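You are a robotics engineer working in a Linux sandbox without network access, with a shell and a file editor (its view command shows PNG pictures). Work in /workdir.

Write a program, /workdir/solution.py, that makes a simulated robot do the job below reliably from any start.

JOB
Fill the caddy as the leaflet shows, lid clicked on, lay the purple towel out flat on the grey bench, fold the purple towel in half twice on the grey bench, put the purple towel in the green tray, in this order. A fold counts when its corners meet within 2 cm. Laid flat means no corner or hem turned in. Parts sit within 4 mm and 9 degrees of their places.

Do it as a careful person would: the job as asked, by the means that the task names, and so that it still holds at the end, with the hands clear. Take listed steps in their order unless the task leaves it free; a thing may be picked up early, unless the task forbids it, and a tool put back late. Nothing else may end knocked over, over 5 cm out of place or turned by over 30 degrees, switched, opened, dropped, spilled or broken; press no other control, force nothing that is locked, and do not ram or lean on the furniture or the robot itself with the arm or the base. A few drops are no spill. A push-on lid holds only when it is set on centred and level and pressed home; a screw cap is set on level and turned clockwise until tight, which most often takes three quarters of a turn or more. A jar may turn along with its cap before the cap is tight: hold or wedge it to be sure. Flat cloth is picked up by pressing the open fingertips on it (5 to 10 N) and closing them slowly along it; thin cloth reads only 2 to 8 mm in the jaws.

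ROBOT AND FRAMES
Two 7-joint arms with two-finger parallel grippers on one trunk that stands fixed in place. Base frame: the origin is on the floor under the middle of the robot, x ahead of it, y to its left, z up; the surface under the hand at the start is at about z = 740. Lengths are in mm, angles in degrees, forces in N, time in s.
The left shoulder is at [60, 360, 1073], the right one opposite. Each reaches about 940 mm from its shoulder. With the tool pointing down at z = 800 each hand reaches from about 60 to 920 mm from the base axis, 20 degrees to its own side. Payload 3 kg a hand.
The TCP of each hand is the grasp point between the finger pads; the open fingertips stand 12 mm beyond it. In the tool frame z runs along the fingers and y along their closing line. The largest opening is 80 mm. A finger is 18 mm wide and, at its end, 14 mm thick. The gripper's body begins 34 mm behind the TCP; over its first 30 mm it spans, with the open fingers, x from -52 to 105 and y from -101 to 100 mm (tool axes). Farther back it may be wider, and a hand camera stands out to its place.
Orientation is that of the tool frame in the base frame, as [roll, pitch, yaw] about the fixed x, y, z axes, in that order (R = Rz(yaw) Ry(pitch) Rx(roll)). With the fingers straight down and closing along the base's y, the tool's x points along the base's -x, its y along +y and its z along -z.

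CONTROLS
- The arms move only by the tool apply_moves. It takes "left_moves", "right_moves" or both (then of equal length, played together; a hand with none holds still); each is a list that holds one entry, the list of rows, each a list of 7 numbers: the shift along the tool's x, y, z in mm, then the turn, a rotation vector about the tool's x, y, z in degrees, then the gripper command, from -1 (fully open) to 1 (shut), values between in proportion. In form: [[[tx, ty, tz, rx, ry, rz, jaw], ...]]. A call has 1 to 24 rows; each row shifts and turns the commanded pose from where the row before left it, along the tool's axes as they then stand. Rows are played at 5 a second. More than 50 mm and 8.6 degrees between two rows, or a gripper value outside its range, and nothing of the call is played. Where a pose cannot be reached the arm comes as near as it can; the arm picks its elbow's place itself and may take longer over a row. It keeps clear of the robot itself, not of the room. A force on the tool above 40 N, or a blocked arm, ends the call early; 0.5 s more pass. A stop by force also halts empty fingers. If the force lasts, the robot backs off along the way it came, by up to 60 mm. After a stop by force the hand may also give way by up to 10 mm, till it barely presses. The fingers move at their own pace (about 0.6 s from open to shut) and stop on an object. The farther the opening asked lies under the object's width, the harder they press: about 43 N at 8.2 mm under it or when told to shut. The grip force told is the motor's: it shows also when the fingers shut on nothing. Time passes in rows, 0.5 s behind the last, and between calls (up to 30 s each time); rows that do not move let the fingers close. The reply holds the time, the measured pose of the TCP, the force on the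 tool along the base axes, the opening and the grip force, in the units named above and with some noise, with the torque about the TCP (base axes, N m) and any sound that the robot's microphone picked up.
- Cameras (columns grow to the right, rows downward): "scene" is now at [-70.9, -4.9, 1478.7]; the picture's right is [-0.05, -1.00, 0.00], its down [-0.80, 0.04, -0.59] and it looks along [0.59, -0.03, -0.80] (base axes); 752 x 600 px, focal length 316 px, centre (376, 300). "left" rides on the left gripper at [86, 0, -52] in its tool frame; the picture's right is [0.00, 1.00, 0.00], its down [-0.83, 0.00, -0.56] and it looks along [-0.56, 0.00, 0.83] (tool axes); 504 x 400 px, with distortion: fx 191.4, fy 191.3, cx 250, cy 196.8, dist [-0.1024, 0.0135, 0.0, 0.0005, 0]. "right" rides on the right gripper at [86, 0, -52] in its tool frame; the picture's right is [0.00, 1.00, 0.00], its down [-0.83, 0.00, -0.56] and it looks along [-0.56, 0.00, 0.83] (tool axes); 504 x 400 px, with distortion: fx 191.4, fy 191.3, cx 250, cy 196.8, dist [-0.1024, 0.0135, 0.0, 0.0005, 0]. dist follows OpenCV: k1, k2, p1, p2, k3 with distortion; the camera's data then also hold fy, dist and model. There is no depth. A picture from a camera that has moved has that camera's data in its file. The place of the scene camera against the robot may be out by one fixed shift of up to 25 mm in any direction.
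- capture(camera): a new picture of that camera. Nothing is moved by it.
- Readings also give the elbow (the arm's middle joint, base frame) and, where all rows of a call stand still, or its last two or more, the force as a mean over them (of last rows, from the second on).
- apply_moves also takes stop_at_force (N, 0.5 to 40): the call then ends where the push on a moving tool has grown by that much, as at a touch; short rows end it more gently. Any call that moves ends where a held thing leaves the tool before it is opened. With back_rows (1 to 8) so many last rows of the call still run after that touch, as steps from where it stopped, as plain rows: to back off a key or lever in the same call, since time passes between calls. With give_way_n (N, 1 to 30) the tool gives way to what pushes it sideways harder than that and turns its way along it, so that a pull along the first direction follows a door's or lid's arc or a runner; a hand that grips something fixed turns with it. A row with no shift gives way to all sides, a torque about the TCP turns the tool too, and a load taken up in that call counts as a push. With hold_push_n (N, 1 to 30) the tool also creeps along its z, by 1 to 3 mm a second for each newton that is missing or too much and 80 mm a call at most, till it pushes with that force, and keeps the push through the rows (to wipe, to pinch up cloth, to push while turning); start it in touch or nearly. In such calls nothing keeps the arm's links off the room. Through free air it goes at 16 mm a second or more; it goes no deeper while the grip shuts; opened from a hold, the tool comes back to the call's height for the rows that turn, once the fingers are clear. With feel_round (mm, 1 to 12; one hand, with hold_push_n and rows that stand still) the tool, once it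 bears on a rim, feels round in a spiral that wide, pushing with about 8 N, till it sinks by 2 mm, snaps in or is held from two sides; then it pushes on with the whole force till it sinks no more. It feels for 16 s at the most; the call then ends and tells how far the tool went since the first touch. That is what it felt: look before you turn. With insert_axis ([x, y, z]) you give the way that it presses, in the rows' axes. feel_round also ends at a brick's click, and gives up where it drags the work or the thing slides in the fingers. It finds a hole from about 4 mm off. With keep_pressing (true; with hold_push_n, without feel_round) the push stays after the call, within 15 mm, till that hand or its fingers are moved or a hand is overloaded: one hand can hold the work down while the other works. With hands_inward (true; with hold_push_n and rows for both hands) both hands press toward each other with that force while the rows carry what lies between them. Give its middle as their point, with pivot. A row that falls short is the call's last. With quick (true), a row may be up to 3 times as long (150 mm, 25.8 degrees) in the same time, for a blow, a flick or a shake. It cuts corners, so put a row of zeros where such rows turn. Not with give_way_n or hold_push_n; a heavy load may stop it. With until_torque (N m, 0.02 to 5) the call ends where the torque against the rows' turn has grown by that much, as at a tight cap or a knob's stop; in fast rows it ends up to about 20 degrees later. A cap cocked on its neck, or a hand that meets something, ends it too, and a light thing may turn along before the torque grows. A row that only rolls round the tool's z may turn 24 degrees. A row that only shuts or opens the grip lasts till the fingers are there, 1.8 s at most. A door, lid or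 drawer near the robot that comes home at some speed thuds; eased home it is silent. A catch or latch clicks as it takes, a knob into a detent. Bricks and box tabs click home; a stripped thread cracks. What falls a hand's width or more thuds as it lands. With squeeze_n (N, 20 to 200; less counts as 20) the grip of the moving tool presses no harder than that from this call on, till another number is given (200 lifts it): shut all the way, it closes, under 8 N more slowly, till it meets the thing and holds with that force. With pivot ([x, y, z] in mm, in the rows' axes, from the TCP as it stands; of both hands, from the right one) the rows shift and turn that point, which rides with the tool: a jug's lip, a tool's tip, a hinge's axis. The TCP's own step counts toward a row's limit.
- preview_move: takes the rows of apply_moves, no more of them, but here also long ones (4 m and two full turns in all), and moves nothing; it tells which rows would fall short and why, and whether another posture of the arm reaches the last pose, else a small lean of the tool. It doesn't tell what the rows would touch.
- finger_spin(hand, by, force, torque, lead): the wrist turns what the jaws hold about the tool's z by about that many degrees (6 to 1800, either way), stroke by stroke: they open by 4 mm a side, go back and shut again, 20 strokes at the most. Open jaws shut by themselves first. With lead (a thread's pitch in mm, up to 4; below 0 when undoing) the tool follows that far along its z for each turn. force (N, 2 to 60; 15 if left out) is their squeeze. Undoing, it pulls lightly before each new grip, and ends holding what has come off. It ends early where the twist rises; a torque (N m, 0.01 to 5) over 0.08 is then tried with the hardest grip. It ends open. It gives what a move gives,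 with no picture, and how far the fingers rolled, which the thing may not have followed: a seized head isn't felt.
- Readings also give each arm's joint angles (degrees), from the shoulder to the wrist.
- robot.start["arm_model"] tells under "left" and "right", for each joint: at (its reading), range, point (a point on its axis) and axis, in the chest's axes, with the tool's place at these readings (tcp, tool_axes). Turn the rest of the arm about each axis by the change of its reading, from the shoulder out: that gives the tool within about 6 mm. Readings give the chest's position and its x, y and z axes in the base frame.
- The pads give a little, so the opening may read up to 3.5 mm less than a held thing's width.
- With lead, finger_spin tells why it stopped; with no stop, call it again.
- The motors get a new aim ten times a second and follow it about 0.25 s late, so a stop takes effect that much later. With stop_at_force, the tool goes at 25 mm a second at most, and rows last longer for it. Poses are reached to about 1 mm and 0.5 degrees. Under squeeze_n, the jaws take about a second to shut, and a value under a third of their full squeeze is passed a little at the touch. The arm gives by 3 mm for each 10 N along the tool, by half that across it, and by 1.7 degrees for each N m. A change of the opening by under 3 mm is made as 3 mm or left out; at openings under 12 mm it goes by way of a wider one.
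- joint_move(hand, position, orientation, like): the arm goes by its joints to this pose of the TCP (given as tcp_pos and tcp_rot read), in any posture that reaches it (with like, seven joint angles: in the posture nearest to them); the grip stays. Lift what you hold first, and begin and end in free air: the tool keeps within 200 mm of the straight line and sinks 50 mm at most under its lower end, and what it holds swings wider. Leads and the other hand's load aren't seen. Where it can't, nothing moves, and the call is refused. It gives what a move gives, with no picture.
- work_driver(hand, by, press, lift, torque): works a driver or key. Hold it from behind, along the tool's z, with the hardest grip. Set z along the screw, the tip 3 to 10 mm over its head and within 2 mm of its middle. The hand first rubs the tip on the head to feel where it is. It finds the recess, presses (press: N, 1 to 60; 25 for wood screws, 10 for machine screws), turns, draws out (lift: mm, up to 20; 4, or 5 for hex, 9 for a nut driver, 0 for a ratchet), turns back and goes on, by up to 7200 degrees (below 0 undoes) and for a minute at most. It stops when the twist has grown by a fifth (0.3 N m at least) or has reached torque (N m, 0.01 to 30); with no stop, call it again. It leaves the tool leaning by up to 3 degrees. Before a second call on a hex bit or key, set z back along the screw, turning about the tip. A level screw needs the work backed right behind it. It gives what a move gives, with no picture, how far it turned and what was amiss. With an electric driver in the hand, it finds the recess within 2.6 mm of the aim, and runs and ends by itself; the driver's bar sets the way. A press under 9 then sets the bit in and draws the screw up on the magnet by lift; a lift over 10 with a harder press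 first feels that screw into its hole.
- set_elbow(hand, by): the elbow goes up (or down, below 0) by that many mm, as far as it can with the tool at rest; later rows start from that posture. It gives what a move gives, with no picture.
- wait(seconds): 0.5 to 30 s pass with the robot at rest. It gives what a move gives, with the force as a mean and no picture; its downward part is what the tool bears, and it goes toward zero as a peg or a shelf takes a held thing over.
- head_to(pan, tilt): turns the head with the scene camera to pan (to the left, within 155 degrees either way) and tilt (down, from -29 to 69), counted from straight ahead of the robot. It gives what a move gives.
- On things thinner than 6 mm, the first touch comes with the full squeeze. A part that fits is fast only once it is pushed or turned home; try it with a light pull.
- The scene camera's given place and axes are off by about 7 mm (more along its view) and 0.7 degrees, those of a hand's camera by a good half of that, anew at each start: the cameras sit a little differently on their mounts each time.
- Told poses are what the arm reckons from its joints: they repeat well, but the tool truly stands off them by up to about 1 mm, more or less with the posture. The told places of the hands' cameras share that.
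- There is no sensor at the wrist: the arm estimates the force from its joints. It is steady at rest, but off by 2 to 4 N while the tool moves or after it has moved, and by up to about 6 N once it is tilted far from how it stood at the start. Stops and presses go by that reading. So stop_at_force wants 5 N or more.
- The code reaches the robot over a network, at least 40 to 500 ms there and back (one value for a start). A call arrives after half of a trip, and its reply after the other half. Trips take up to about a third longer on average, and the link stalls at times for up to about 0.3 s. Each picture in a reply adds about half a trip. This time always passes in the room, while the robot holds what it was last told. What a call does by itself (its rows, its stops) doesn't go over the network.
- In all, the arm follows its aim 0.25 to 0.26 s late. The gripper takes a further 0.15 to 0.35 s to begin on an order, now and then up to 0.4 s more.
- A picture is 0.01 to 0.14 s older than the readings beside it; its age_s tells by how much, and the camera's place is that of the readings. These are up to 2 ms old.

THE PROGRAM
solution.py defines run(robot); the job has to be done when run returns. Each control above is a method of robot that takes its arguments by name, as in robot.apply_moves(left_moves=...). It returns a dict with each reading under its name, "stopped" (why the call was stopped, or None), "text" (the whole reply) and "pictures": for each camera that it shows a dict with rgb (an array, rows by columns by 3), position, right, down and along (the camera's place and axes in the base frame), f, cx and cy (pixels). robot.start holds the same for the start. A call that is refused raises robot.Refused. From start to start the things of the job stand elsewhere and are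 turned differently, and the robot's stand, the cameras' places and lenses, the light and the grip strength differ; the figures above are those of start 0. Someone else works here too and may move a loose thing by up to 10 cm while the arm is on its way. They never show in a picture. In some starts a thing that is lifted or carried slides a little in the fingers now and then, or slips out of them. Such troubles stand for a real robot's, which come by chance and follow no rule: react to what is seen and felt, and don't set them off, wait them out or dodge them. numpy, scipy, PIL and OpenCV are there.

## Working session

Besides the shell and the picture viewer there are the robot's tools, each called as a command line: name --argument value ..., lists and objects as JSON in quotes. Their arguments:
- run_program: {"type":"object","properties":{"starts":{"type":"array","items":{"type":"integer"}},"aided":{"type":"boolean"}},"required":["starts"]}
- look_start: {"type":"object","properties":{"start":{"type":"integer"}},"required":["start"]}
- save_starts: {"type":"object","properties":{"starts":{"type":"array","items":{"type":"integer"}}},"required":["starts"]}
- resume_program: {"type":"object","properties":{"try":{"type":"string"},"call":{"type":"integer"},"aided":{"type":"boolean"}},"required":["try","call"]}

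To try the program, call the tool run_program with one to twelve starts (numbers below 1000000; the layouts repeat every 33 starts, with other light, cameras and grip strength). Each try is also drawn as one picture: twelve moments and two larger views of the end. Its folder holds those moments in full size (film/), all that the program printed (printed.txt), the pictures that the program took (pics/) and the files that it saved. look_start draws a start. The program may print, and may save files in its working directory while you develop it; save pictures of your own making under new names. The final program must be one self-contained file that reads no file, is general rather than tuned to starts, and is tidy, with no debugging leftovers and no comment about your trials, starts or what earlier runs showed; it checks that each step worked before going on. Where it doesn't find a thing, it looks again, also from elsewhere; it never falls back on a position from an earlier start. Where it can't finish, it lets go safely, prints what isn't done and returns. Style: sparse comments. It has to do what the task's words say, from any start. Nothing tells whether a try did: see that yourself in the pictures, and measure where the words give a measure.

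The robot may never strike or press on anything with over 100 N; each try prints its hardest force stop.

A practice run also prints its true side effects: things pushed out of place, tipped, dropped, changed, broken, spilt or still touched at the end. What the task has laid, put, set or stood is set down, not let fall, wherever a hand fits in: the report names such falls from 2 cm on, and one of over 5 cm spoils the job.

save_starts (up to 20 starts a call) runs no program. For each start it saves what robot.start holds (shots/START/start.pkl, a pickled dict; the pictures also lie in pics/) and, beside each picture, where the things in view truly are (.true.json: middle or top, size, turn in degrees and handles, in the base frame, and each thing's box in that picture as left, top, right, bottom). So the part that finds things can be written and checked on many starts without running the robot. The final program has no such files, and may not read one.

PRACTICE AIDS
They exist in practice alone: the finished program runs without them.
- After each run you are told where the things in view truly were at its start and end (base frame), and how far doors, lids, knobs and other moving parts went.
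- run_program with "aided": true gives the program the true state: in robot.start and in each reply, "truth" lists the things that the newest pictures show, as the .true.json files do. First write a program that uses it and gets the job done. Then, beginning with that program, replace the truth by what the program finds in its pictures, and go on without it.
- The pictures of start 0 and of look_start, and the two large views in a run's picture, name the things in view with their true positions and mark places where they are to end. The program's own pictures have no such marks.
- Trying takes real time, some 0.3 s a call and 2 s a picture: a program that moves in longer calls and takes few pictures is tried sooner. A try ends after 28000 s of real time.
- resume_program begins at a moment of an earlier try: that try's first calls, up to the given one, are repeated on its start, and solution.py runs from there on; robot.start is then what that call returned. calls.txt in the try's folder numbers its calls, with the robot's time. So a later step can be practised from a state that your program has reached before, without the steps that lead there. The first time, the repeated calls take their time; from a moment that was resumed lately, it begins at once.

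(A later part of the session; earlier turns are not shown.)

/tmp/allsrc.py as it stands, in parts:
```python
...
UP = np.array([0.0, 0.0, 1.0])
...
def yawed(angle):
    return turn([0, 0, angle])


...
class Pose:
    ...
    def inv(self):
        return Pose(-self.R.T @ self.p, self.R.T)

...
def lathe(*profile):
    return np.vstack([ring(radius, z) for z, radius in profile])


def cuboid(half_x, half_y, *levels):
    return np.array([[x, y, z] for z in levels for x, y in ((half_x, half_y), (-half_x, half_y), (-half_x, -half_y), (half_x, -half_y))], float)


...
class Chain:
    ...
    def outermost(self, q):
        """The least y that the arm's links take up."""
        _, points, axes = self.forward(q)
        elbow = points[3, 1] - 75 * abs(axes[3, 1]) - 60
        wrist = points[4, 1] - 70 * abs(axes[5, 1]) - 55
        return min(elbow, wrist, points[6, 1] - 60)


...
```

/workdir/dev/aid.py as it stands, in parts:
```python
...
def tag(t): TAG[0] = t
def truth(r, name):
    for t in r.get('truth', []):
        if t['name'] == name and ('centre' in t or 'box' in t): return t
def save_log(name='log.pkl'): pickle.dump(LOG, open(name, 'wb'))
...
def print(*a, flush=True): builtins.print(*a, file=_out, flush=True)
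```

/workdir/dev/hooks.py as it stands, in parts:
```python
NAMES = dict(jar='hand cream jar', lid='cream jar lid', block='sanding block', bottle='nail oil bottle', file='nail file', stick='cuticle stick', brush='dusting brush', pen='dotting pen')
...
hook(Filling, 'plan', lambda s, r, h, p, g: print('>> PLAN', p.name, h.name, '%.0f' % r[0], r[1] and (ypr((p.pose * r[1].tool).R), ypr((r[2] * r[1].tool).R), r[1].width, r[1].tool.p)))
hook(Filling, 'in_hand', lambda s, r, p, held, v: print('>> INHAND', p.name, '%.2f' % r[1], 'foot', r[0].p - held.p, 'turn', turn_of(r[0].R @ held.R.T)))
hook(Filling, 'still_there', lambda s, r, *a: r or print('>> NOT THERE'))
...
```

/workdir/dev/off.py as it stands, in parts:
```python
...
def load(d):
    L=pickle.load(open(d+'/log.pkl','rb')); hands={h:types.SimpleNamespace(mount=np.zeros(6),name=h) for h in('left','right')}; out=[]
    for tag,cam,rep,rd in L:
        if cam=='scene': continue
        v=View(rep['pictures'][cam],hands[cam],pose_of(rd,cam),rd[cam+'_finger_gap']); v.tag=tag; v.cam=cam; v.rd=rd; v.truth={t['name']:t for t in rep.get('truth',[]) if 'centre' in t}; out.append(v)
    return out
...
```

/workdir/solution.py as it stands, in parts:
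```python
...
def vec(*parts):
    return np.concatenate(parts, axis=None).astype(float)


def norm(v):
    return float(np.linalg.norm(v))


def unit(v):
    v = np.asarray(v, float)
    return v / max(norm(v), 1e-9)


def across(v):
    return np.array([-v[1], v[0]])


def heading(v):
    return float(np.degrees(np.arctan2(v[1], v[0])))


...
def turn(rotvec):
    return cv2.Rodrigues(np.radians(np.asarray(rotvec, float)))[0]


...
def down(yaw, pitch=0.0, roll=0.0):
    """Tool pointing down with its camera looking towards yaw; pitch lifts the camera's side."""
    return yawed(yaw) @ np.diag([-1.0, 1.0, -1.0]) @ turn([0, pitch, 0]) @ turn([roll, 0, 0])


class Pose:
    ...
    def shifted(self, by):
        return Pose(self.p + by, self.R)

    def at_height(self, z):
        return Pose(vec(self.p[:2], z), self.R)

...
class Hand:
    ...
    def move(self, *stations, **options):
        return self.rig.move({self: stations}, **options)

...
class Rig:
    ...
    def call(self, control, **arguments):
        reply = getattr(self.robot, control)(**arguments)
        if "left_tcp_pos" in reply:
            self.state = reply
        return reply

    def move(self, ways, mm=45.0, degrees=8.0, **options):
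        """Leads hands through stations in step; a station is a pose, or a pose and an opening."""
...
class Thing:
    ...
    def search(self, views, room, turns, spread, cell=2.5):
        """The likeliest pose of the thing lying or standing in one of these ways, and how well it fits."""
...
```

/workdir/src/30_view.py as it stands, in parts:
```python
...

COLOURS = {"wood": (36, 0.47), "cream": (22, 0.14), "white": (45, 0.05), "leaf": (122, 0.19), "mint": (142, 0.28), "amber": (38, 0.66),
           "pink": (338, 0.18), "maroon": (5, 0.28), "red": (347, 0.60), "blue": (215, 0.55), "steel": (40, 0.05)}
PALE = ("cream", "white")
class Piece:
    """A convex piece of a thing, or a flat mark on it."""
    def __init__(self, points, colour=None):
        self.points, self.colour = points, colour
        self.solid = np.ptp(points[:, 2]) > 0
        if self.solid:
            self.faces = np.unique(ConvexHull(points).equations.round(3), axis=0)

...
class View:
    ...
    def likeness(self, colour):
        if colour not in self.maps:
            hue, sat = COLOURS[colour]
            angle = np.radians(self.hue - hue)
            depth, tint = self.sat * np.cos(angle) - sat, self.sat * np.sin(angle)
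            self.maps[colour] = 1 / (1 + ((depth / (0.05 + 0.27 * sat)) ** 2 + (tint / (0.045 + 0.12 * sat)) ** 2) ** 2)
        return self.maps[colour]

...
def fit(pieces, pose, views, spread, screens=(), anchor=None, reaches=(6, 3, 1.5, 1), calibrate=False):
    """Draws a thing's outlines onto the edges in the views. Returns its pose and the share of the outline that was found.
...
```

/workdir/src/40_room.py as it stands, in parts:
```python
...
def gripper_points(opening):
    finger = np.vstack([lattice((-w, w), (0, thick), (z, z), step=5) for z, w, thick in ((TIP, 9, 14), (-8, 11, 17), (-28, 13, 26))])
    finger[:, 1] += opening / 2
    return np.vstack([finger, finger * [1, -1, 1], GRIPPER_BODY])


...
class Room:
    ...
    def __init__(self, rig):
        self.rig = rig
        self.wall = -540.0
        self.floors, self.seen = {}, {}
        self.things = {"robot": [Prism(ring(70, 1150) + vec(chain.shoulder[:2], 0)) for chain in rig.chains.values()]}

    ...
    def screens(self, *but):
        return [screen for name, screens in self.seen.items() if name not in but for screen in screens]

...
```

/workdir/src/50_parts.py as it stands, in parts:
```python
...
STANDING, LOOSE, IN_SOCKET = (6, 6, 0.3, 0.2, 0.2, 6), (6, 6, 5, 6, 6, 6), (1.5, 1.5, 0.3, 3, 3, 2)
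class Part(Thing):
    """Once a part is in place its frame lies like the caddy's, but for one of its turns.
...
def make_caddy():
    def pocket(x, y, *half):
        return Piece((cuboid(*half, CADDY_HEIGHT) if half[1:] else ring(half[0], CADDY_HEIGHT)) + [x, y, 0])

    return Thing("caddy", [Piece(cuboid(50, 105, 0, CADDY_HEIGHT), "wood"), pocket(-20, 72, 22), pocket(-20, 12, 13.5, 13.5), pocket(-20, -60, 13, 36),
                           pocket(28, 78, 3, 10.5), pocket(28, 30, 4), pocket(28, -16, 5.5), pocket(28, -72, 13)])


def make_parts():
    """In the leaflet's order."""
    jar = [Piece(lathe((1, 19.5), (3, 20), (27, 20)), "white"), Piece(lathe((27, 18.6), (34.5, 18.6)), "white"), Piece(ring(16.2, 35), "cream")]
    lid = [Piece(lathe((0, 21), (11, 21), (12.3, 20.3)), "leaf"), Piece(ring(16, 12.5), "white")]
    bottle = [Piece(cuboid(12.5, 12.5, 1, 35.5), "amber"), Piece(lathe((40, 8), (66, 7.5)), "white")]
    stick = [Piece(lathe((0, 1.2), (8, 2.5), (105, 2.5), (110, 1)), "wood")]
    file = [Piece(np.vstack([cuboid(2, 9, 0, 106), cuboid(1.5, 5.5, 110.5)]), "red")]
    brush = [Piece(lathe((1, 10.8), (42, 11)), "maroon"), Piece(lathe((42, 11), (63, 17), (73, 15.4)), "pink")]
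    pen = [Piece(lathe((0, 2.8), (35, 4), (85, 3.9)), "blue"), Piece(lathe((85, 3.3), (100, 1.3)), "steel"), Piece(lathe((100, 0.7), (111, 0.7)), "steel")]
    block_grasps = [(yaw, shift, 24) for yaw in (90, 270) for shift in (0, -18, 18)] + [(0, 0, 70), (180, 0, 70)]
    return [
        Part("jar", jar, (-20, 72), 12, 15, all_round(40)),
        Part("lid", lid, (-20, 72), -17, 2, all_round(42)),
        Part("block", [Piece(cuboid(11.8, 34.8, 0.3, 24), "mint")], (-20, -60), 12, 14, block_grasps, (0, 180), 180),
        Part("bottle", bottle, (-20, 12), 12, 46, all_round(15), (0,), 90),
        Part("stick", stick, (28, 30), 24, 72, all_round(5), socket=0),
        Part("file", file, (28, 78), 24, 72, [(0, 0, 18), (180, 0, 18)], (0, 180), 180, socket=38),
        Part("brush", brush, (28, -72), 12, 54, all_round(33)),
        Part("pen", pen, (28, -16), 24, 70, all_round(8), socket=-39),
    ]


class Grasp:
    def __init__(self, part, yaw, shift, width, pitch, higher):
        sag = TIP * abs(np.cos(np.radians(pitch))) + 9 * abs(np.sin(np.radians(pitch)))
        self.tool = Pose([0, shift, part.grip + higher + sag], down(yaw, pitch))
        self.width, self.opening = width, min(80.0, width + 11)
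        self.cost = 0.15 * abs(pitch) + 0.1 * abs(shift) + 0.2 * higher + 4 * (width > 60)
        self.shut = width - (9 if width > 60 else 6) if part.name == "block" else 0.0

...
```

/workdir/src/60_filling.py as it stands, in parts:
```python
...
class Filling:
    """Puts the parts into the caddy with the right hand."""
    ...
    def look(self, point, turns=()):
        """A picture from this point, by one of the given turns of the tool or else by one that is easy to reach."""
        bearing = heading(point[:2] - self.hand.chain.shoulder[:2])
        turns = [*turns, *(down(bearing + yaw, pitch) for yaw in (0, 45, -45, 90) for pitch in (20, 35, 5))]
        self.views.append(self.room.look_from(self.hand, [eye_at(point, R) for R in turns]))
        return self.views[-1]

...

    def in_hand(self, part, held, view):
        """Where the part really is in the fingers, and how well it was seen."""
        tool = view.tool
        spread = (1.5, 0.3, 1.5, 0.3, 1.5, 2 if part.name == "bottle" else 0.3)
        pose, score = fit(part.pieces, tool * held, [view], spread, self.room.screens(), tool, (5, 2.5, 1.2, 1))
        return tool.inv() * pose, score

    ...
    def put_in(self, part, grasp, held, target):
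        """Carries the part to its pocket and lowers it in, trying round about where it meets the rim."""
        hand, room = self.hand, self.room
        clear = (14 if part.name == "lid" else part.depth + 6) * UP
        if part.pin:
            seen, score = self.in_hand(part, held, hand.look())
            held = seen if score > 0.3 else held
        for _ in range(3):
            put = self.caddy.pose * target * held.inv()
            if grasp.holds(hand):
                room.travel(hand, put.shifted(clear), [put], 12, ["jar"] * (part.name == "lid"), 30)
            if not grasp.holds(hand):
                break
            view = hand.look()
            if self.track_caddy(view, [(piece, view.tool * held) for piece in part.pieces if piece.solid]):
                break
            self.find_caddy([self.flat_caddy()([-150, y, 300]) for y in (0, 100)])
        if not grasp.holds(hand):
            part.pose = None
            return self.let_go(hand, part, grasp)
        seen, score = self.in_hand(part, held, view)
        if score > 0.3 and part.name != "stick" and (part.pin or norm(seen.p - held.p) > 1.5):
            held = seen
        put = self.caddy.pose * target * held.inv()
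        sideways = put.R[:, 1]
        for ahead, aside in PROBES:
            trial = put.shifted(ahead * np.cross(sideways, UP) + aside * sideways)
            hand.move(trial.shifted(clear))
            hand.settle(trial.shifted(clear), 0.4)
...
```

View /workdir/pics/a.png

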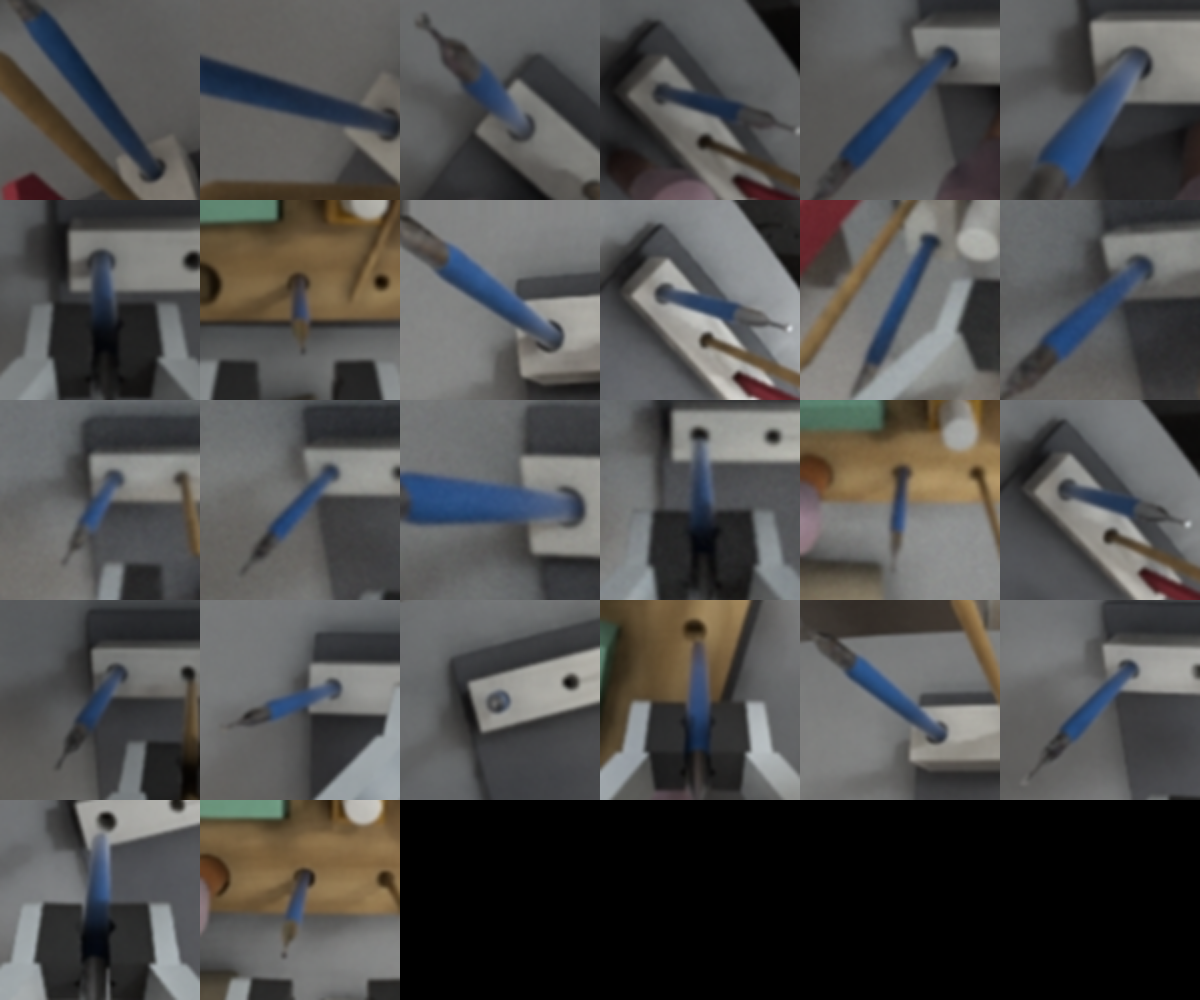

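```bash
cd /workdir && python3 - <<'EOF'
import re
def sub(f,a,b,n=1):
    s=open(f).read(); assert s.count(a)>=1,(f,a); open(f,'w').write(s.replace(a,b) if n==0 else s.replace(a,b,n))
f='src/30_view.py'
sub(f,'''"pink": (338, 0.18), "maroon": (5, 0.28), "red": (347, 0.60), "blue": (215, 0.55), "steel": (40, 0.05)}''','''"pink": (338, 0.18), "maroon": (5, 0.28), "red": (347, 0.60), "blue": (216, 0.28, 0.65)}''')
sub(f,'''            hue, sat = COLOURS[colour]
            angle = np.radians(self.hue - hue)
''','''            hue, *depths = COLOURS[colour]
            angle, sat = np.radians(self.hue - hue), np.clip(self.sat, depths[0], depths[-1])
''')
sub(f,'''COLOURS = {''','''# Hue and saturation, or a range of saturations.
COLOURS = {''')
f='src/50_parts.py'
sub(f,'''Piece(lathe((85, 3.3), (100, 1.3)), "steel"), Piece(lathe((100, 0.7), (111, 0.7)), "steel")]''','''Piece(lathe((85, 3.3), (100, 1.3))), Piece(lathe((100, 0.7), (111, 0.7)))]''')
sub(f,'''Part("block", [Piece(cuboid(11.8, 34.8, 0.3, 24), "mint")], (-20, -60), 12, 14,''','''Part("block", [Piece(cuboid(11.8, 34.8, 0.3, 24), "mint")], (-20, -60), 12, 15.5,''')
sub(f,'''+ 4 * (width > 60)''','''+ 18 * (width > 60)''')
f='src/60_filling.py'
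sub(f,'''    def in_hand(self, part, held, view):
        """Where the part really is in the fingers, and how well it was seen."""
        tool = view.tool
        spread = (1.5, 0.3, 1.5, 0.3, 1.5, 2 if part.name == "bottle" else 0.3)
        pose, score = fit(part.pieces, tool * held, [view], spread, self.room.screens(), tool, (5, 2.5, 1.2, 1))
''','''    def in_hand(self, part, grasp, held, view):
        """Where the part really is in the fingers, which squash it a little, and how well it was seen."""
        tool, squash = view.tool, [1, min(1.0, (self.hand.gap + 1) / grasp.width), 1]
        pieces = [Piece(held.inv()(held(piece.points) * squash), piece.colour) for piece in part.pieces if piece.solid]
        spread = (1.5, 0.3, 1.5, 0.3, 1.5, 2 if part.name == "bottle" else 0.3)
        pose, score = fit(pieces, tool * held, [view], spread, self.room.screens(), tool, (5, 2.5, 1.2, 1))
''')
sub(f,'self.in_hand(part, held, hand.look())','self.in_hand(part, grasp, held, hand.look())')
sub(f,'self.in_hand(part, held, view)','self.in_hand(part, grasp, held, view)')
f='src/40_room.py'
sub(f,'''        self.wall = -540.0
''','''        right = rig.right
        self.wall = min(-540.0, right.pose(gripper_points(80))[:, 1].min() - 15, right.chain.outermost(right.joints) - 15)
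''')
sub('dev/hooks.py',"lambda s, r, p, held, v:","lambda s, r, p, g, held, v:")
EOF
cd dev && cat > w4.py <<'EOF'
from shapes import *
V=load('/workdir/runs/019_start4'); V[0].hand.mount=np.array([1.5,1,3.9,.5,0,-.1])
P={p.name:p for p in make_parts()}
W=dict(stick=5,file=18,pen=8,block=70,jar=40,lid=42,bottle=15,brush=33)
ims=[]
for i in (24,25,29,30,38,39,16,8,12,20,34):
    v=V[i]; n=v.tag.split()[0]; t=v.truth[NAMES[n]]; p=P[n]
    pose=Pose(np.array(t['centre'])-p.middle-UP*(2.5 if n=='brush' else 0),yawed(t['yaw']+90))
    F=types.SimpleNamespace(hand=types.SimpleNamespace(gap=v.rd['right_finger_gap']),room=types.SimpleNamespace(screens=lambda:[]))
    held=v.tool.inv()*pose
    h,s=Filling.in_hand(F,p,types.SimpleNamespace(width=W[n]),held,v)
    q=v.tool*h
    print(i,n,'%.2f'%s,'middle',q(p.middle)-pose(p.middle),'foot',q.p-pose.p,'tilt %.1f'%q.tilt,t['tilt'], v.rd['right_finger_gap'])
cad=make_caddy()
for i in (22,27,36,37,26,31,40):
    v=V[i]; n=v.tag.split()[0]; t=v.truth[NAMES[n]]; p=P[n]
    pose=Pose(np.array(t['centre'])-p.middle,yawed(t['yaw']+90))
    scr=[(cad.pieces[0],Pose([558.5,-253,748])),(Piece(cuboid(15,54,0,22)),Pose([317,-313,748]))]
    q,s=fit(p.pieces,pose,[v],IN_SOCKET,scr,Pose(pose([0,0,22])),(9,5,2.5,1.2,1))
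    print(i,v.tag,'%.2f'%s,q(p.middle)-pose(p.middle),'%.1f'%q.tilt,t['tilt'])
EOF
python3 w4.py
```

```text
24 stick 0.65 middle [ 0.2 -0.1  0.1] foot [ 0.3 -0.4  0.1] tilt 0.4 3 4.1
25 stick 0.61 middle [ 0.5 -0.7  0.3] foot [ 0.7 -1.   0.3] tilt 0.4 0 4.1
29 file 0.87 middle [ 2.2 -0.  -1.3] foot [ 5.3 -0.1 -1.2] tilt 3.2 3 13.9
30 file 0.69 middle [ 1.  -0.6  0.4] foot [ 0.9 -0.9  0.4] tilt 0.3 1 13.9
38 pen 0.82 middle [ 1.3 -0.7  0.3] foot [ 1.4 -0.8  0.3] tilt 0.2 0 6.5
39 pen 0.51 middle [-0.6 -0.8  0.1] foot [-0.8 -1.2  0.1] tilt 0.5 1 6.5
16 block 0.65 middle [ 1.2 -0.1 -0.2] foot [ 1.2 -0.1 -0.2] tilt 0.2 0 61.7
8 jar 0.26 middle [-0.1 -0.3  0.3] foot [-0.3 -0.3  0.3] tilt 0.6 0 38.8
12 lid 0.26 middle [1.5 0.4 0.7] foot [1.5 0.4 0.7] tilt 0.3 0 41.1
20 bottle 0.53 middle [ 0.1 -0.7  0.6] foot [-0.  -0.7  0.6] tilt 0.1 0 14.5
34 brush 0.35 middle [-0.1 -0.6  0.3] foot [ 0.2 -0.4  0.3] tilt 0.5 1 32.0
22 stick close_look 0.90 [-0.2 -0.7 -0. ] 3.3 3
27 file close_look 0.80 [ 0.1 -0.5  0. ] 1.3 2
36 pen close_look 0.87 [-0.3 -0.5 -0. ] 0.7 0
37 pen pick_up 0.79 [ 1.  -0.2 -0. ] 0.7 0
26 stick close_look 0.65 [ 0.  -0.3 -0. ] 2.0 3
31 file close_look 0.81 [ 0.2 -0.7  0. ] 0.4 0
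40 pen close_look 0.80 [ 1.1 -0.5 -0. ] 0.6 0
```

```bash
cd /workdir && sed -i 's/self.solid = np.ptp(points\[:, 2\]) > 0$/self.solid = np.ptp(points[:, 2]) > 0.5/' src/30_view.py && sed -i 's/piece.colour) for piece in part.pieces if piece.solid\]$/piece.colour) for piece in part.pieces]/' src/60_filling.py && grep -n "piece.colour) for piece" src/60_filling.py; for d in runs/012_* runs/014_* runs/015_*; do echo == $d; cat $d/out.txt $d/printed.txt 2>/dev/null | grep -E '^VAR|^TOWEL (flat|fold1|pinched2|down2|fold2|tray|pulled|unpushed)|RESULT (fold2|tray|pulled|unpushed)' | cut -c1-170; done
```

```text
272:        pieces = [Piece(held.inv()(held(piece.points) * squash), piece.colour) for piece in part.pieces]
== runs/012_start112
VAR {'kind': 'mid', 'd': 60, 'o': 80, 'roll': 40}
== runs/012_start145
VAR {'kind': 'mid', 'd': 80, 'o': 80, 'roll': 40, 'force': 12}
TOWEL flat #11 ([[605, 178, 744], [604, -100, 746], [285, -99, 743], [283, 174, 743]], 0.98, 752.0)
TOWEL fold1 #21 ([[499, 176, 750], [501, -100, 749], [488, -101, 744], [490, 176, 743]], 0.5, 778.0)
TOWEL pinched2 #24 ([[498, 148, 755], [498, -76, 750], [486, -76, 744], [489, 148, 743]], 0.37, 788.0)
TOWEL down2 #28 ([[468, 58, 743], [499, 16, 764], [490, 14, 756], [481, 37, 743]], 0.24, 790.0)
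TOWEL fold2 #31 ([[468, 58, 743], [500, 16, 762], [491, 14, 754], [481, 38, 743]], 0.26, 781.0)
== runs/012_start178
VAR {'kind': 'mid', 'd': 60, 'o': 55, 'roll': 40, 'force': 12}
TOWEL flat #10 ([[606, 177, 745], [604, -101, 745], [289, -99, 743], [279, 171, 743]], 0.96, 758.0)
TOWEL fold1 #21 ([[497, 179, 750], [497, -96, 744], [484, -99, 744], [482, 178, 743]], 0.49, 770.0)
TOWEL pinched2 #24 ([[490, 175, 750], [486, -94, 743], [473, -95, 744], [475, 172, 743]], 0.44, 776.0)
TOWEL down2 #28 ([[469, 11, 743], [471, -11, 745], [459, -19, 749], [470, -1, 743]], 0.25, 786.0)
TOWEL fold2 #31 ([[469, 11, 743], [472, -11, 745], [460, -19, 749], [471, -2, 743]], 0.27, 783.0)
== runs/012_start211
VAR {'kind': 'end', 'd': 85, 'o': 60, 'out': 8, 'roll': 6}
TOWEL flat #10 ([[604, 179, 744], [604, -99, 745], [283, -98, 743], [281, 174, 743]], 0.96, 751.0)
TOWEL fold1 #20 ([[497, 176, 750], [496, -98, 749], [483, -100, 745], [490, 175, 743]], 0.5, 777.0)
TOWEL pinched2 #23 ([[497, 174, 750], [473, -91, 745], [459, -90, 744], [490, 172, 743]], 0.45, 782.0)
TOWEL down2 #27 ([[497, 174, 750], [482, 99, 770], [469, 99, 765], [490, 173, 743]], 0.23, 813.0)
TOWEL fold2 #30 ([[497, 174, 748], [493, 206, 744], [484, 185, 758], [490, 173, 743]], 0.29, 771.0)
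== runs/012_start244
VAR {'kind': 'end', 'd': 85, 'o': 80, 'out': -10, 'roll': 0, 'force': 10}
TOWEL flat #10 ([[539, 142, 743], [604, -98, 743], [285, -98, 743], [279, 172, 743]], 0.89, 772.0)
TOWEL fold1 #20 ([[492, 178, 745], [499, -98, 743], [475, -61, 743], [406, 203, 743]], 0.57, 776.0)
TOWEL pinched2 #23 ([[502, 145, 746], [494, -80, 743], [473, -45, 751], [422, 177, 743]], 0.47, 779.0)
TOWEL down2 #27 ([[506, 147, 743], [502, 107, 759], [482, 139, 771], [421, 180, 743]], 0.21, 808.0)
TOWEL fold2 #30 ([[506, 133, 743], [513, 119, 752], [485, 153, 755], [423, 169, 743]], 0.25, 799.0)
== runs/012_start277
VAR {'kind': 'end', 'd': 110, 'o': 70, 'out': 12, 'roll': 8}
TOWEL flat #10 ([[605, 180, 745], [604, -99, 745], [283, -99, 743], [284, 174, 743]], 0.95, 755.0)
TOWEL fold1 #20 ([[500, 178, 751], [498, -97, 744], [484, -99, 743], [485, 179, 743]], 0.49, 781.0)
TOWEL pinched2 #23 ([[499, 179, 751], [485, -64, 750], [477, -52, 744], [485, 179, 743]], 0.45, 780.0)
TOWEL down2 #27 ([[499, 179, 751], [484, 107, 775], [474, 121, 769], [485, 179, 743]], 0.24, 804.0)
TOWEL fold2 #30 ([[499, 179, 749], [485, 214, 748], [476, 188, 763], [485, 179, 743]], 0.26, 791.0)
== runs/012_start46
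VAR {'kind': 'mid', 'd': 35, 'o': 70, 'roll': 0}
TOWEL flat #10 ([[604, 180, 744], [604, -98, 746], [286, -99, 743], [276, 169, 743]], 0.94, 759.0)
TOWEL fold1 #20 ([[492, 180, 749], [499, -96, 748], [485, -99, 744], [480, 179, 743]], 0.49, 774.0)
TOWEL pinched2 #23 ([[475, 174, 750], [481, -91, 748], [467, -91, 744], [463, 171, 743]], 0.42, 779.0)
TOWEL down2 #27 ([[452, 37, 742], [471, 0, 756], [451, 2, 758], [445, 30, 743]], 0.25, 795.0)
TOWEL fold2 #30 ([[452, 37, 742], [473, 2, 757], [453, 3, 759], [445, 30, 743]], 0.28, 774.0)
== runs/012_start79
VAR {'kind': 'mid', 'd': 35, 'o': 70, 'roll': 40}
TOWEL flat #10 ([[606, 180, 744], [604, -98, 746], [283, -100, 743], [283, 173, 743]], 0.97, 752.0)
TOWEL fold1 #20 ([[498, 178, 750], [497, -98, 749], [483, -101, 745], [488, 176, 743]], 0.5, 773.0)
TOWEL pinched2 #23 ([[481, 170, 750], [480, -95, 749], [467, -96, 745], [472, 167, 743]], 0.43, 775.0)
TOWEL down2 #27 ([[373, 53, 743], [440, -14, 747], [424, -33, 743], [377, 41, 742]], 0.25, 787.0)
TOWEL fold2 #30 ([[372, 52, 743], [442, -14, 746], [425, -33, 743], [377, 41, 742]], 0.27, 784.0)
== runs/014_start112
VAR {'kind': 'two', 'o': 60, 'roll': 25, 're': 'corner'}
TOWEL flat #9 ([[603, 182, 744], [604, -95, 745], [283, -99, 743], [285, 174, 743]], 0.97, 751.0)
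TOWEL fold1 #19 ([[488, 194, 750], [507, -84, 749], [496, -99, 745], [503, 178, 743]], 0.52, 772.0)
TOWEL pinched2 #24 ([[494, 166, 750], [507, -60, 749], [497, -76, 745], [507, 152, 743]], 0.43, 774.0)
TOWEL down2 #28 ([[495, 15, 743], [502, 13, 762], [491, -9, 754], [499, 3, 747]], 0.24, 781.0)
TOWEL fold2 #32 ([[494, 14, 743], [502, 12, 762], [491, -11, 753], [499, 2, 747]], 0.28, 777.0)
RESULT fold2 [[-2, 10], [6, 8], [-6, -15], [2, -2]] spread 25 0.28 777.0
TOWEL tray #42 ([[494, 14, 743], [502, 12, 762], [491, -11, 753], [499, 2, 747]], 0.28, 777.0)
RESULT tray [[-1, 10], [7, 7], [-8, -14], [2, -3]] spread 25 0.28 777.0
== runs/014_start145
VAR {'kind': 'two', 'o': 60, 'roll': 25, 're': 'roll2'}
TOWEL flat #9 ([[542, 168, 743], [560, -94, 743], [286, -100, 743], [282, 172, 743]], 0.88, 774.0)
TOWEL fold1 #19 ([[484, 188, 743], [500, -90, 743], [432, -91, 743], [404, 181, 743]], 0.55, 772.0)
TOWEL pinched2 #24 ([[483, 167, 743], [494, -72, 743], [430, -69, 743], [408, 158, 743]], 0.46, 773.0)
TOWEL down2 #28 ([[491, 59, 743], [496, 14, 743], [471, 21, 746], [449, 33, 743]], 0.25, 781.0)
TOWEL fold2 #32 ([[492, 58, 743], [505, 16, 743], [472, 19, 743], [449, 32, 743]], 0.27, 783.0)
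RESULT fold2 [[13, 27], [25, -15], [-8, -12], [-30, 1]] spread 58 0.27 783.0
TOWEL tray #42 ([[523, 361, 747], [540, 334, 747], [508, 323, 751], [498, 302, 747]], 0.28, 790.0)
RESULT tray [[15, 28], [23, -3], [-11, -4], [-27, -21]] spread 64 0.28 790.0
== runs/014_start178
VAR {'kind': 'two', 'o': 70, 'roll': 0, 're': 'vert'}
TOWEL flat #9 ([[605, 181, 744], [604, -97, 746], [284, -97, 743], [285, 175, 743]], 0.97, 751.0)
TOWEL fold1 #19 ([[488, 179, 750], [487, -98, 752], [502, -103, 745], [505, 174, 743]], 0.51, 762.0)
TOWEL pinched2 #24 ([[493, 150, 750], [489, -69, 751], [503, -80, 745], [509, 146, 743]], 0.43, 770.0)
TOWEL down2 #28 ([[488, 36, 743], [487, 8, 758], [496, -10, 748], [497, 2, 743]], 0.26, 779.0)
TOWEL fold2 #32 ([[487, 22, 743], [486, -6, 757], [495, -23, 749], [496, -11, 743]], 0.29, 779.0)
RESULT fold2 [[-4, 27], [-5, -1], [4, -19], [5, -7]] spread 46 0.29 779.0
TOWEL tray #42 ([[523, 347, 747], [517, 321, 763], [533, 316, 749], [532, 334, 747]], 0.26, 782.0)
RESULT tray [[2, 18], [-11, -5], [3, -15], [7, 3]] spread 33 0.26 782.0
== runs/014_start211
VAR {'kind': 'two', 'o': 70, 'roll': 42, 're': 'roll'}
TOWEL flat #9 ([[599, 169, 744], [585, -107, 744], [297, -105, 743], [284, 171, 743]], 0.9, 763.0)
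TOWEL fold1 #19 ([[503, 155, 744], [464, -116, 745], [480, -93, 743], [457, 181, 743]], 0.5, 766.0)
TOWEL pinched2 #25 ([[503, 123, 748], [469, -84, 745], [483, -69, 743], [457, 151, 743]], 0.39, 780.0)
TOWEL down2 #29 ([[494, 16, 743], [470, -41, 753], [500, -18, 751], [474, -55, 744]], 0.14, 870.0)
TOWEL fold2 #33 ([[486, 12, 743], [453, -33, 754], [492, -20, 743], [468, -51, 744]], 0.3, 777.0)
RESULT fold2 [[11, 35], [-22, -10], [17, 3], [-7, -28]] spread 66 0.3 777.0
TOWEL tray #43 ([[486, 12, 743], [453, -33, 754], [492, -20, 743], [468, -51, 744]], 0.3, 777.0)
RESULT tray [[21, 30], [-24, -3], [17, -2], [-15, -25]] spread 66 0.3 777.0
== runs/014_start244
VAR {'kind': 'end', 're': 'roll', 'push': 1}
TOWEL flat #9 ([[603, 183, 744], [604, -95, 745], [286, -98, 743], [283, 173, 743]], 0.97, 753.0)
TOWEL fold1 #19 ([[485, 183, 751], [489, -94, 756], [454, -94, 743], [444, 176, 743]], 0.44, 772.0)
TOWEL down2 #23 ([[485, 182, 751], [416, 62, 778], [380, 36, 749], [444, 177, 743]], 0.23, 798.0)
TOWEL unpushed #26 ([[485, 182, 751], [416, 59, 780], [388, 25, 746], [444, 177, 743]], 0.24, 805.0)
RESULT unpushed [[53, 70], [-18, -51], [-47, -85], [12, 66]] spread 185 0.24 805.0
TOWEL fold2 #30 ([[477, 183, 750], [420, 54, 780], [396, 18, 744], [437, 173, 743]], 0.23, 804.0)
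RESULT fold2 [[46, 75], [-14, -53], [-38, -88], [6, 66]] spread 184 0.23 804.0
TOWEL tray #40 ([[495, 233, 747], [528, 297, 747], [435, 272, 758], [528, 276, 751]], 0.29, 795.0)
RESULT tray [[-12, -34], [38, 17], [-58, 20], [32, -3]] spread 96 0.29 795.0
== runs/014_start277
VAR {'kind': 'end', 're': 'roll2', 'push': 0}
TOWEL flat #9 ([[530, 143, 743], [562, -97, 743], [283, -99, 743], [283, 174, 743]], 0.89, 776.0)
TOWEL fold1 #19 ([[497, 179, 744], [501, -98, 743], [455, -79, 743], [412, 192, 743]], 0.57, 766.0)
TOWEL down2 #23 ([[497, 186, 744], [448, 45, 769], [438, 90, 777], [411, 198, 743]], 0.3, 796.0)
TOWEL fold2 #26 ([[497, 186, 744], [485, 62, 761], [450, 85, 770], [411, 198, 743]], 0.31, 794.0)
RESULT fold2 [[33, 55], [28, -69], [-8, -48], [-53, 62]] spread 155 0.31 794.0
TOWEL tray #36 ([[524, 398, 749], [542, 278, 765], [496, 285, 774], [423, 399, 750]], 0.26, 817.0)
RESULT tray [[43, 47], [26, -73], [-16, -53], [-53, 78]] spread 170 0.26 817.0
== runs/014_start46
VAR {'kind': 'two', 'o': 80, 'roll': 25, 're': 'roll'}
TOWEL flat #9 ([[605, 181, 744], [604, -97, 745], [286, -99, 743], [283, 175, 743]], 0.97, 753.0)
TOWEL fold1 #19 ([[488, 181, 756], [486, -96, 758], [479, -93, 743], [466, 181, 743]], 0.45, 775.0)
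TOWEL pinched2 #24 ([[486, 145, 767], [482, -68, 761], [490, -68, 743], [469, 148, 743]], 0.35, 779.0)
TOWEL down2 #28 ([[488, 25, 743], [481, 8, 761], [502, 5, 743], [479, -15, 745]], 0.22, 790.0)
TOWEL fold2 #32 ([[488, 24, 743], [482, 8, 761], [503, 7, 743], [480, -16, 745]], 0.26, 780.0)
RESULT fold2 [[0, 18], [-6, 2], [15, 1], [-9, -22]] spread 41 0.26 780.0
TOWEL tray #42 ([[538, 330, 747], [514, 293, 768], [544, 307, 757], [533, 266, 748]], 0.29, 776.0)
RESULT tray [[15, 28], [-19, 0], [14, 4], [-9, -32]] spread 64 0.29 776.0
== runs/014_start79
VAR {'kind': 'two', 'o': 80, 'roll': 25, 're': 'vert'}
TOWEL flat #9 ([[604, 185, 744], [603, -93, 745], [281, -96, 743], [280, 174, 743]], 0.96, 758.0)
TOWEL fold1 #20 ([[505, 176, 750], [483, -101, 751], [500, -98, 744], [495, 181, 743]], 0.51, 762.0)
TOWEL pinched2 #25 ([[507, 135, 750], [482, -71, 751], [499, -68, 744], [500, 145, 743]], 0.38, 777.0)
TOWEL down2 #29 ([[517, 27, 743], [476, 11, 770], [490, 4, 759], [507, 0, 743]], 0.24, 790.0)
TOWEL fold2 #33 ([[516, 25, 743], [476, 8, 768], [490, 3, 758], [507, -2, 743]], 0.26, 782.0)
RESULT fold2 [[19, 16], [-21, 0], [-7, -5], [10, -11]] spread 43 0.26 782.0
TOWEL tray #43 ([[535, 330, 747], [494, 321, 765], [516, 315, 764], [520, 317, 747]], 0.28, 787.0)
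RESULT tray [[21, 3], [-21, 7], [-2, -5], [2, -5]] spread 42 0.28 787.0
== runs/015_start211
TOWEL down2 #2 ([[498, 174, 750], [484, 73, 769], [472, 74, 766], [490, 173, 743]], 0.26, 811.0)
TOWEL fold2 #5 ([[497, 174, 749], [494, 179, 754], [485, 154, 760], [490, 173, 743]], 0.27, 787.0)
RESULT fold2 [[6, 4], [2, 9], [-6, -16], [-2, 3]] spread 27 0.27 787.0
TOWEL pulled0 #12 ([[497, 190, 749], [493, 195, 754], [485, 169, 760], [490, 188, 743]], 0.26, 786.0)
RESULT pulled [[6, 4], [2, 10], [-6, -16], [-1, 2]] spread 27 0.26 786.0
TOWEL pulled1 #19 ([[497, 205, 749], [491, 210, 754], [485, 183, 760], [489, 203, 743]], 0.27, 786.0)
RESULT pulled [[6, 5], [0, 10], [-6, -17], [-2, 3]] spread 28 0.27 786.0
```

```bash
cd /workdir && cat dev/t3.py dev/t4.py | cut -c1-220; for d in runs/00[6-9]_* runs/010_*; do echo == $d; cat $d/out.txt $d/printed.txt 2>/dev/null | grep -E 'TOWEL|own|corners' | cut -c1-170 | head -14; done; python3 -c "import mujoco" 2>&1 | tail -1; which gcc cc g++ clang
```

```text
def run(robot):
    b = Bot(robot)
    c = b.tw('start')
    e2, i2 = unit([-.72, .69]), unit([.69, .72])
    e3, i3 = unit([-.1, -1]), unit([1, -.1])
    pr = c[2][:2] + 16*e2 + 25*i2; pl = c[3][:2] + 16*e3 + 25*i3
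    Rr, Rl = down(-44), down(-96)
    b.path('above', {R_: [([*pr, 900], Rr, 40), ([*pr, 759], Rr)], L: [([*pl, 900], Rl, 40), ([*pl, 759], Rl)]})
    b.pinch([R_, L])
    b.snap('right'); b.snap('left')
    if min(b.last['left_finger_gap'], b.last['right_finger_gap']) < 1: return
    Rr2, Rl2 = down(-75), down(-90)
    yr, yl = -80, 152
    b.path('up', {R_: [([*pr, 850], Rr), ([480, yr, 1075], Rr2), ([640, yr, 1075], Rr2)], L: [([*pl, 850], Rl), ([480, yl, 1075], Rl2), ([640, yl, 1075], Rl2)]}, step=30)
    b.tw('hang')
    way = [(600, 1035), (540, 990), (450, 895), (350, 790), (318, 760)]
    b.path('lay', {R_: [([x, yr, z], Rr2) for x, z in way[:2]], L: [([x, yl, z], Rl2) for x, z in way[:2]]}, step=20)
    b.tw('l1')
    b.path('lay', {R_: [([x, yr, z], Rr2) for x, z in way[2:]], L: [([x, yl, z], Rl2) for x, z in way[2:]]}, step=25)
    b.tw('l2')
    b.still('open', [L, R_], [jaw_of(40)]*2)
    b.path('off', {R_: [([318, yr, 820], Rr2), ([450, -200, 1000], down(-40))], L: [([318, yl, 820], Rl2), ([500, 40, 1050], down(0))]})
    b.tw('off'); b.snap('left')
    b.save()
def run(robot):
    b = Bot(robot)
    c = b.tw('start')[:, :2]
    u = unit(c[0]+c[1]-c[2]-c[3]); v = np.array([-u[1], u[0]])
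    pr, pl = c[1]-24*u+18*v, c[0]-24*u-18*v
    Rr, Rl = down(-85), down(-90)
    b.path('above', {R_: [([*pr, 900], Rr, 40), ([*pr, 759], Rr)], L: [([*pl, 900], Rl, 40), ([*pl, 759], Rl)]})
    b.pinch([R_, L], force=6)
    c = b.tw('pinched')[:, :2]
    qr, ql = c[2]+48*u+18*v, c[3]+48*u-18*v
    if min(b.last['left_finger_gap'], b.last['right_finger_gap']) < 1: return
    way = [(0.08, 790), (.3, 850), (.55, 875), (.8, 830), (1, 785), (1, 769)]
    Rr2 = down(-75)
    b.path('fold', {R_: [([*(pr+(qr-pr)*f), z], Rr if f < .5 else Rr2) for f, z in way], L: [([*(pl+(ql-pl)*f), z], Rl) for f, z in way]}, step=25)
    b.tw('down'); b.snap('right'); b.snap('left')
    b.path('off', {R_: [([*qr, 770], Rr2, 24), ([*(qr-20*u), 776], Rr2), ([*(qr-45*u), 780], Rr2), ([*(qr-50*u), 820], Rr2), ([450, -200, 900], down(0))], 
                   L: [([*ql, 770], Rl, 24), ([*(ql-20*u), 776], Rl), ([*(ql-45*u), 780], Rl), ([*(ql-50*u), 820], Rl), ([400, 100, 950], down(0))]}, step=30)
    c = b.tw('off')[:, :2]; b.snap('left')
    near_l = (c[0]+c[3])/2; near_r = (c[1]+c[2])/2
    p = near_l + 76*u - 27*v
    R2 = down(np.degrees(np.arctan2(u[1], u[0])))
    b.path('above2', {L: [([*p, 850], R2, 46), ([*p, 763], R2)]})
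    b.pinch([L], force=8)
    c = b.tw('pinched')[:, :2]; b.snap('left')
    q = (c[1]+c[2])/2 + 76*u + 55*v
    way = [(0.08, 790), (.3, 840), (.55, 860), (.8, 825), (1, 790), (1, 777)]
    b.path('fold', {L: [([*(p+(q-p)*f), z], R2) for f, z in way[:3]]}, step=25)
    b.tw('mid'); b.snap('left')
    b.path('fold', {L: [([*(p+(q-p)*f), z], R2) for f, z in way[3:]]}, step=25)
    b.tw('down'); b.snap('left')
    b.path('off', {L: [([*q, 778], R2, 30), ([*(q-20*v), 784], R2), ([*(q-45*v), 790], R2), ([*(q-50*v), 830], R2), ([400, 0, 900], R2)]}, step=30)
    b.tw('off'); b.snap('left')
    b.save()
== runs/006_start13
#1   TOWEL start ([[460, 60, 743], [557, -28, 746], [390, -109, 743], [325, 146, 743]], 0.48, 782.0)
#10   TOWEL hang ([[460, 60, 743], [557, -28, 746], [388, -109, 743], [318, 147, 743]], 0.49, 781.0)
#12   TOWEL l1 ([[460, 60, 743], [557, -28, 746], [388, -109, 743], [318, 147, 743]], 0.49, 781.0)
#14   TOWEL l2 ([[460, 60, 743], [557, -28, 746], [388, -109, 743], [318, 147, 743]], 0.49, 781.0)
#17   TOWEL off ([[460, 60, 743], [557, -28, 746], [388, -109, 743], [318, 147, 743]], 0.49, 781.0)
== runs/007_start13
#1   TOWEL start ([[460, 60, 743], [557, -28, 746], [390, -109, 743], [325, 146, 743]], 0.48, 782.0)
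#8   TOWEL hang ([[629, 176, 772], [635, -91, 771], [644, -96, 1060], [629, 159, 1045]], 0.11, 1071.0)
#10   TOWEL l1 ([[619, 176, 744], [606, -98, 745], [543, -97, 975], [528, 159, 961]], 0.28, 987.0)
#12   TOWEL l2 ([[605, 176, 744], [596, -101, 745], [321, -98, 746], [301, 161, 743]], 0.91, 758.0)
#15   TOWEL off ([[605, 176, 744], [596, -101, 745], [285, -107, 743], [274, 161, 743]], 0.97, 756.0)
== runs/008_start13
#1   TOWEL start ([[605, 176, 744], [596, -101, 745], [285, -107, 743], [274, 161, 743]], 0.97, 756.0)
#7   TOWEL pinched ([[592, 167, 742], [589, -94, 742], [295, -109, 743], [295, 167, 743]], 0.89, 758.0)
#11   TOWEL mid ([[445, 139, 837], [453, -92, 856], [295, -109, 743], [295, 167, 743]], 0.53, 872.0)
#14   TOWEL down ([[337, 136, 751], [342, -94, 751], [292, -107, 743], [291, 167, 743]], 0.46, 773.0)
#18   TOWEL open ([[350, 136, 750], [352, -92, 753], [295, -106, 743], [304, 167, 743]], 0.45, 781.0)
#21   TOWEL off ([[254, 154, 743], [274, -109, 759], [291, -107, 743], [286, 165, 743]], 0.52, 759.0)
== runs/009_start13
#1   TOWEL start ([[605, 176, 744], [596, -101, 745], [285, -107, 743], [274, 161, 743]], 0.97, 756.0)
#5   TOWEL pinched ([[594, 162, 742], [588, -94, 743], [290, -110, 743], [290, 166, 743]], 0.92, 759.0)
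#7   TOWEL down ([[353, 154, 753], [354, -100, 754], [288, -110, 743], [293, 164, 744]], 0.5, 769.0)
#11   TOWEL off ([[272, 147, 748], [285, -115, 757], [288, -111, 743], [290, 166, 743]], 0.52, 760.0)
#15   TOWEL pinched ([[296, 164, 760], [287, -99, 757], [290, -95, 743], [309, 177, 743]], 0.48, 771.0)
#18   TOWEL mid ([[285, 19, 865], [287, -99, 757], [290, -95, 743], [296, 180, 744]], 0.4, 867.0)
#21   TOWEL down ([[293, -70, 786], [286, -99, 753], [290, -95, 743], [269, 129, 759]], 0.35, 788.0)
#24   TOWEL off ([[299, -98, 755], [286, -99, 752], [290, -95, 743], [270, 129, 759]], 0.35, 773.0)
== runs/010_start13
#1   TOWEL start ([[605, 176, 744], [596, -101, 745], [285, -107, 743], [274, 161, 743]], 0.97, 756.0)
#4   TOWEL pinched ([[583, 178, 744], [582, -99, 745], [294, -106, 743], [292, 169, 743]], 0.88, 761.0)
#6   TOWEL hang ([[523, 180, 762], [538, -92, 761], [526, -100, 762], [512, 173, 762]], 0.08, 929.0)
#9   TOWEL down ([[491, 177, 749], [491, -100, 750], [482, -105, 747], [483, 170, 743]], 0.49, 769.0)
#12   TOWEL off ([[491, 177, 749], [492, -100, 750], [482, -105, 747], [483, 171, 743]], 0.5, 781.0)
#16   TOWEL pinched ([[494, 142, 755], [496, -69, 751], [488, -75, 746], [486, 137, 743]], 0.38, 780.0)
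#19   TOWEL hang ([[499, 22, 783], [497, -25, 779], [499, -17, 748], [492, 5, 777]], 0.11, 913.0)
#22   TOWEL down ([[506, 59, 743], [492, 18, 753], [494, -11, 743], [495, 37, 743]], 0.26, 792.0)
#25   TOWEL off ([[507, 64, 743], [494, 22, 752], [495, -7, 743], [495, 41, 743]], 0.3, 783.0)which: no gcc in (/usr/local/sbin:/usr/local/bin:/usr/sbin:/usr/bin:/sbin:/bin)
which: no cc in (/usr/local/sbin:/usr/local/bin:/usr/sbin:/usr/bin:/sbin:/bin)
which: no g++ in (/usr/local/sbin:/usr/local/bin:/usr/sbin:/usr/bin:/sbin:/bin)
which: no clang in (/usr/local/sbin:/usr/local/bin:/usr/sbin:/usr/bin:/sbin:/bin)
```

```bash
cd /workdir && cat > dev/tw2.py <<'EOF'
RUN = int(re.search(r'(\d+)_start', os.getcwd()).group(1)) if re.search(r'(\d+)_start', os.getcwd()) else 0
def tw(rig, name, cam='scene'):
    tag(name)
    t = truth(rig.call('capture', camera=cam), 'purple towel')
    if t is None and cam == 'scene': return tw(rig, name, 'left')
    c = np.array(t['own_corners'])
    print('TOWEL', name, '#%d' % rig.n, c.astype(int).tolist(), t['lies_open'], t['top_z'], 'spread %.0f' % max(norm(a[:2] - b[:2]) for a in c for b in c))
    return c[:, :2]
def close_on(rig, hands, force=7, n=12, pre=4, drift=None):
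    ways = {}
    for h in hands:
        o = h.opening
        os_ = [o] * pre + list(np.linspace(o, 0, n + 1)[1:]) + [0, 0]
        d = np.zeros(3) if drift is None else drift[h]
        ways[h] = [(h.aim.shifted(h.aim.R[:, 0] * 0.1 * (i % 2) + d * (o - x) / o), x) for i, x in enumerate(os_)]
    r = rig.move(ways, hold_push_n=force)
    if r['stopped']: rig.move({h: [(h.aim, 0)] * 2 for h in hands})
def pair(rig, mid):
    def run(*pts, **kw):
        pts = [(*p, *(0, 0, 0)[len(p) - 2:]) for p in pts]
        rig.move({h: [(Pose([x, mid + s * 117 - (slack if s > 0 else 0), z], down(-90 * s)), o) for x, z, o, slack, _ in pts] for h, s in ((rig.right, -1), (rig.left, 1))}, **kw)
    return run
def corner_pinch(rig, c, i=2, j=3, z=759):
    L, R = rig.left, rig.right
    e = unit(c[j] - c[i]); n = -across(e); a = heading(e)
    gr, gl = Pose(vec(c[i] + 20 * e + 25 * n, z), down(a)), Pose(vec(c[j] - 20 * e + 25 * n, z), down(a - 180))
    rig.move({R: [(gr.at_height(850), 40), (gr, 40)], L: [(gl.at_height(850), 40), (gl, 40)]})
    close_on(rig, [R, L])
    rig.move({R: [gr.at_height(800)], L: [gl.at_height(800)]}, mm=25)
def end_carry(rig, c, moving, fixed, short=28, d=80, o=60, roll=25, hand=None):
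    L = hand or rig.left
    end, home = c[list(moving)].mean(0), c[list(fixed)].mean(0)
    v = unit(home - end); u = across(v); u = u * np.sign(u[0]); a = heading(u); ax = -across(v)
    edge = min(c[i] @ v for i in moving)
    p = u * (end @ u + d) + v * (edge + o / 2 - 8)
    def P(f, z, r=0, o=0): return (Pose(vec(p + f * v, z), turn(vec(ax * r, 0)) @ down(a)), o)
    L.move(P(0, 850, 6, o), P(0, 761, 6, o))
    close_on(rig, [L], force=8, n=17, drift={L: vec(v * o / 2, 0)})
    tw(rig, 'pinched2', L.name)
    f0 = o / 2; f1 = home @ v - p @ v - 50 - short
    L.move(P(f0, 790), P(f0 + 35, 835), P((f0 + f1) / 2 + 10, 850, 10), P(f1 - 25, 825, 20), P(f1, 790, roll), mm=20)
    tw(rig, 'down2')
    L.move(P(f1, 790, roll, 40), P(f1, 790, roll, 40), P(f1 + 5, 840, 10, 40), P(f1, 900, 0, 40), mm=25)
    L.move(Pose(vec(home + 130 * u - 60 * v, 930), down(0, 20)))
    return tw(rig, 'fold2', L.name)
EOF
cat > dev/g1.py <<'EOF'
def run(robot):
    rig = Rig(robot); L, R = rig.left, rig.right
    k = RUN - 20; slack, late = [(0, 0), (16, 0), (16, 1)][k]
    print('VAR', slack, late)
    try:
        c = tw(rig, 'start'); go = pair(rig, c.mean(0)[1])
        corner_pinch(rig, c)
        go((400, 1075), (320, 1075), (320, 1075), (320, 1075), (320, 1075), mm=30)
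        tw(rig, 'hang')
        go((335, 1040), (390, 1025), (470, 945), (530, 880), mm=20)
        c = tw(rig, 'half'); x = c[:2, 0].mean() + 34
        s = slack * (1 - late)
        go((500, 865, 0, s), (x + 25, 790, 0, s), (x, 766, 0, s), (x, 764, 0, slack), mm=20)
        tw(rig, 'down1')
        go(*[(x, 763, o, slack) for o in (0, 15, 30, 45, 55, 55)], (x, 820, 55, slack), (x + 50, 920, 55), mm=35)
        R.move(Pose([430, c[1][1] - 150, 1000], down(45)))
        L.move(Pose([x + 110, c.mean(0)[1], 960], down(0, 20)))
        c = tw(rig, 'fold1', 'left')
        end_carry(rig, c, (0, 3), (1, 2), 28 - slack / 2)
    finally:
        save_log()
EOF
cat > mk.sh <<'EOF'
#!/bin/bash
cd /workdir; fs=""; for f in "$@"; do fs="$fs dev/$f.py"; done; cat src/*.py dev/aid.py $fs > solution.py; python3 -m py_compile solution.py && echo built; ls runs | tail -1
EOF
chmod +x mk.sh; ./mk.sh tw2 g1; sed -n 8,13p runs/012_start211/calls.txt | cut -c1-150
```

```text
built
019_start9
8 29.0 s apply_moves
9 32.8 s apply_moves
10 33.3 s capture
11 36.3 s apply_moves
12 42.7 s apply_moves
13 43.1 s capture
```

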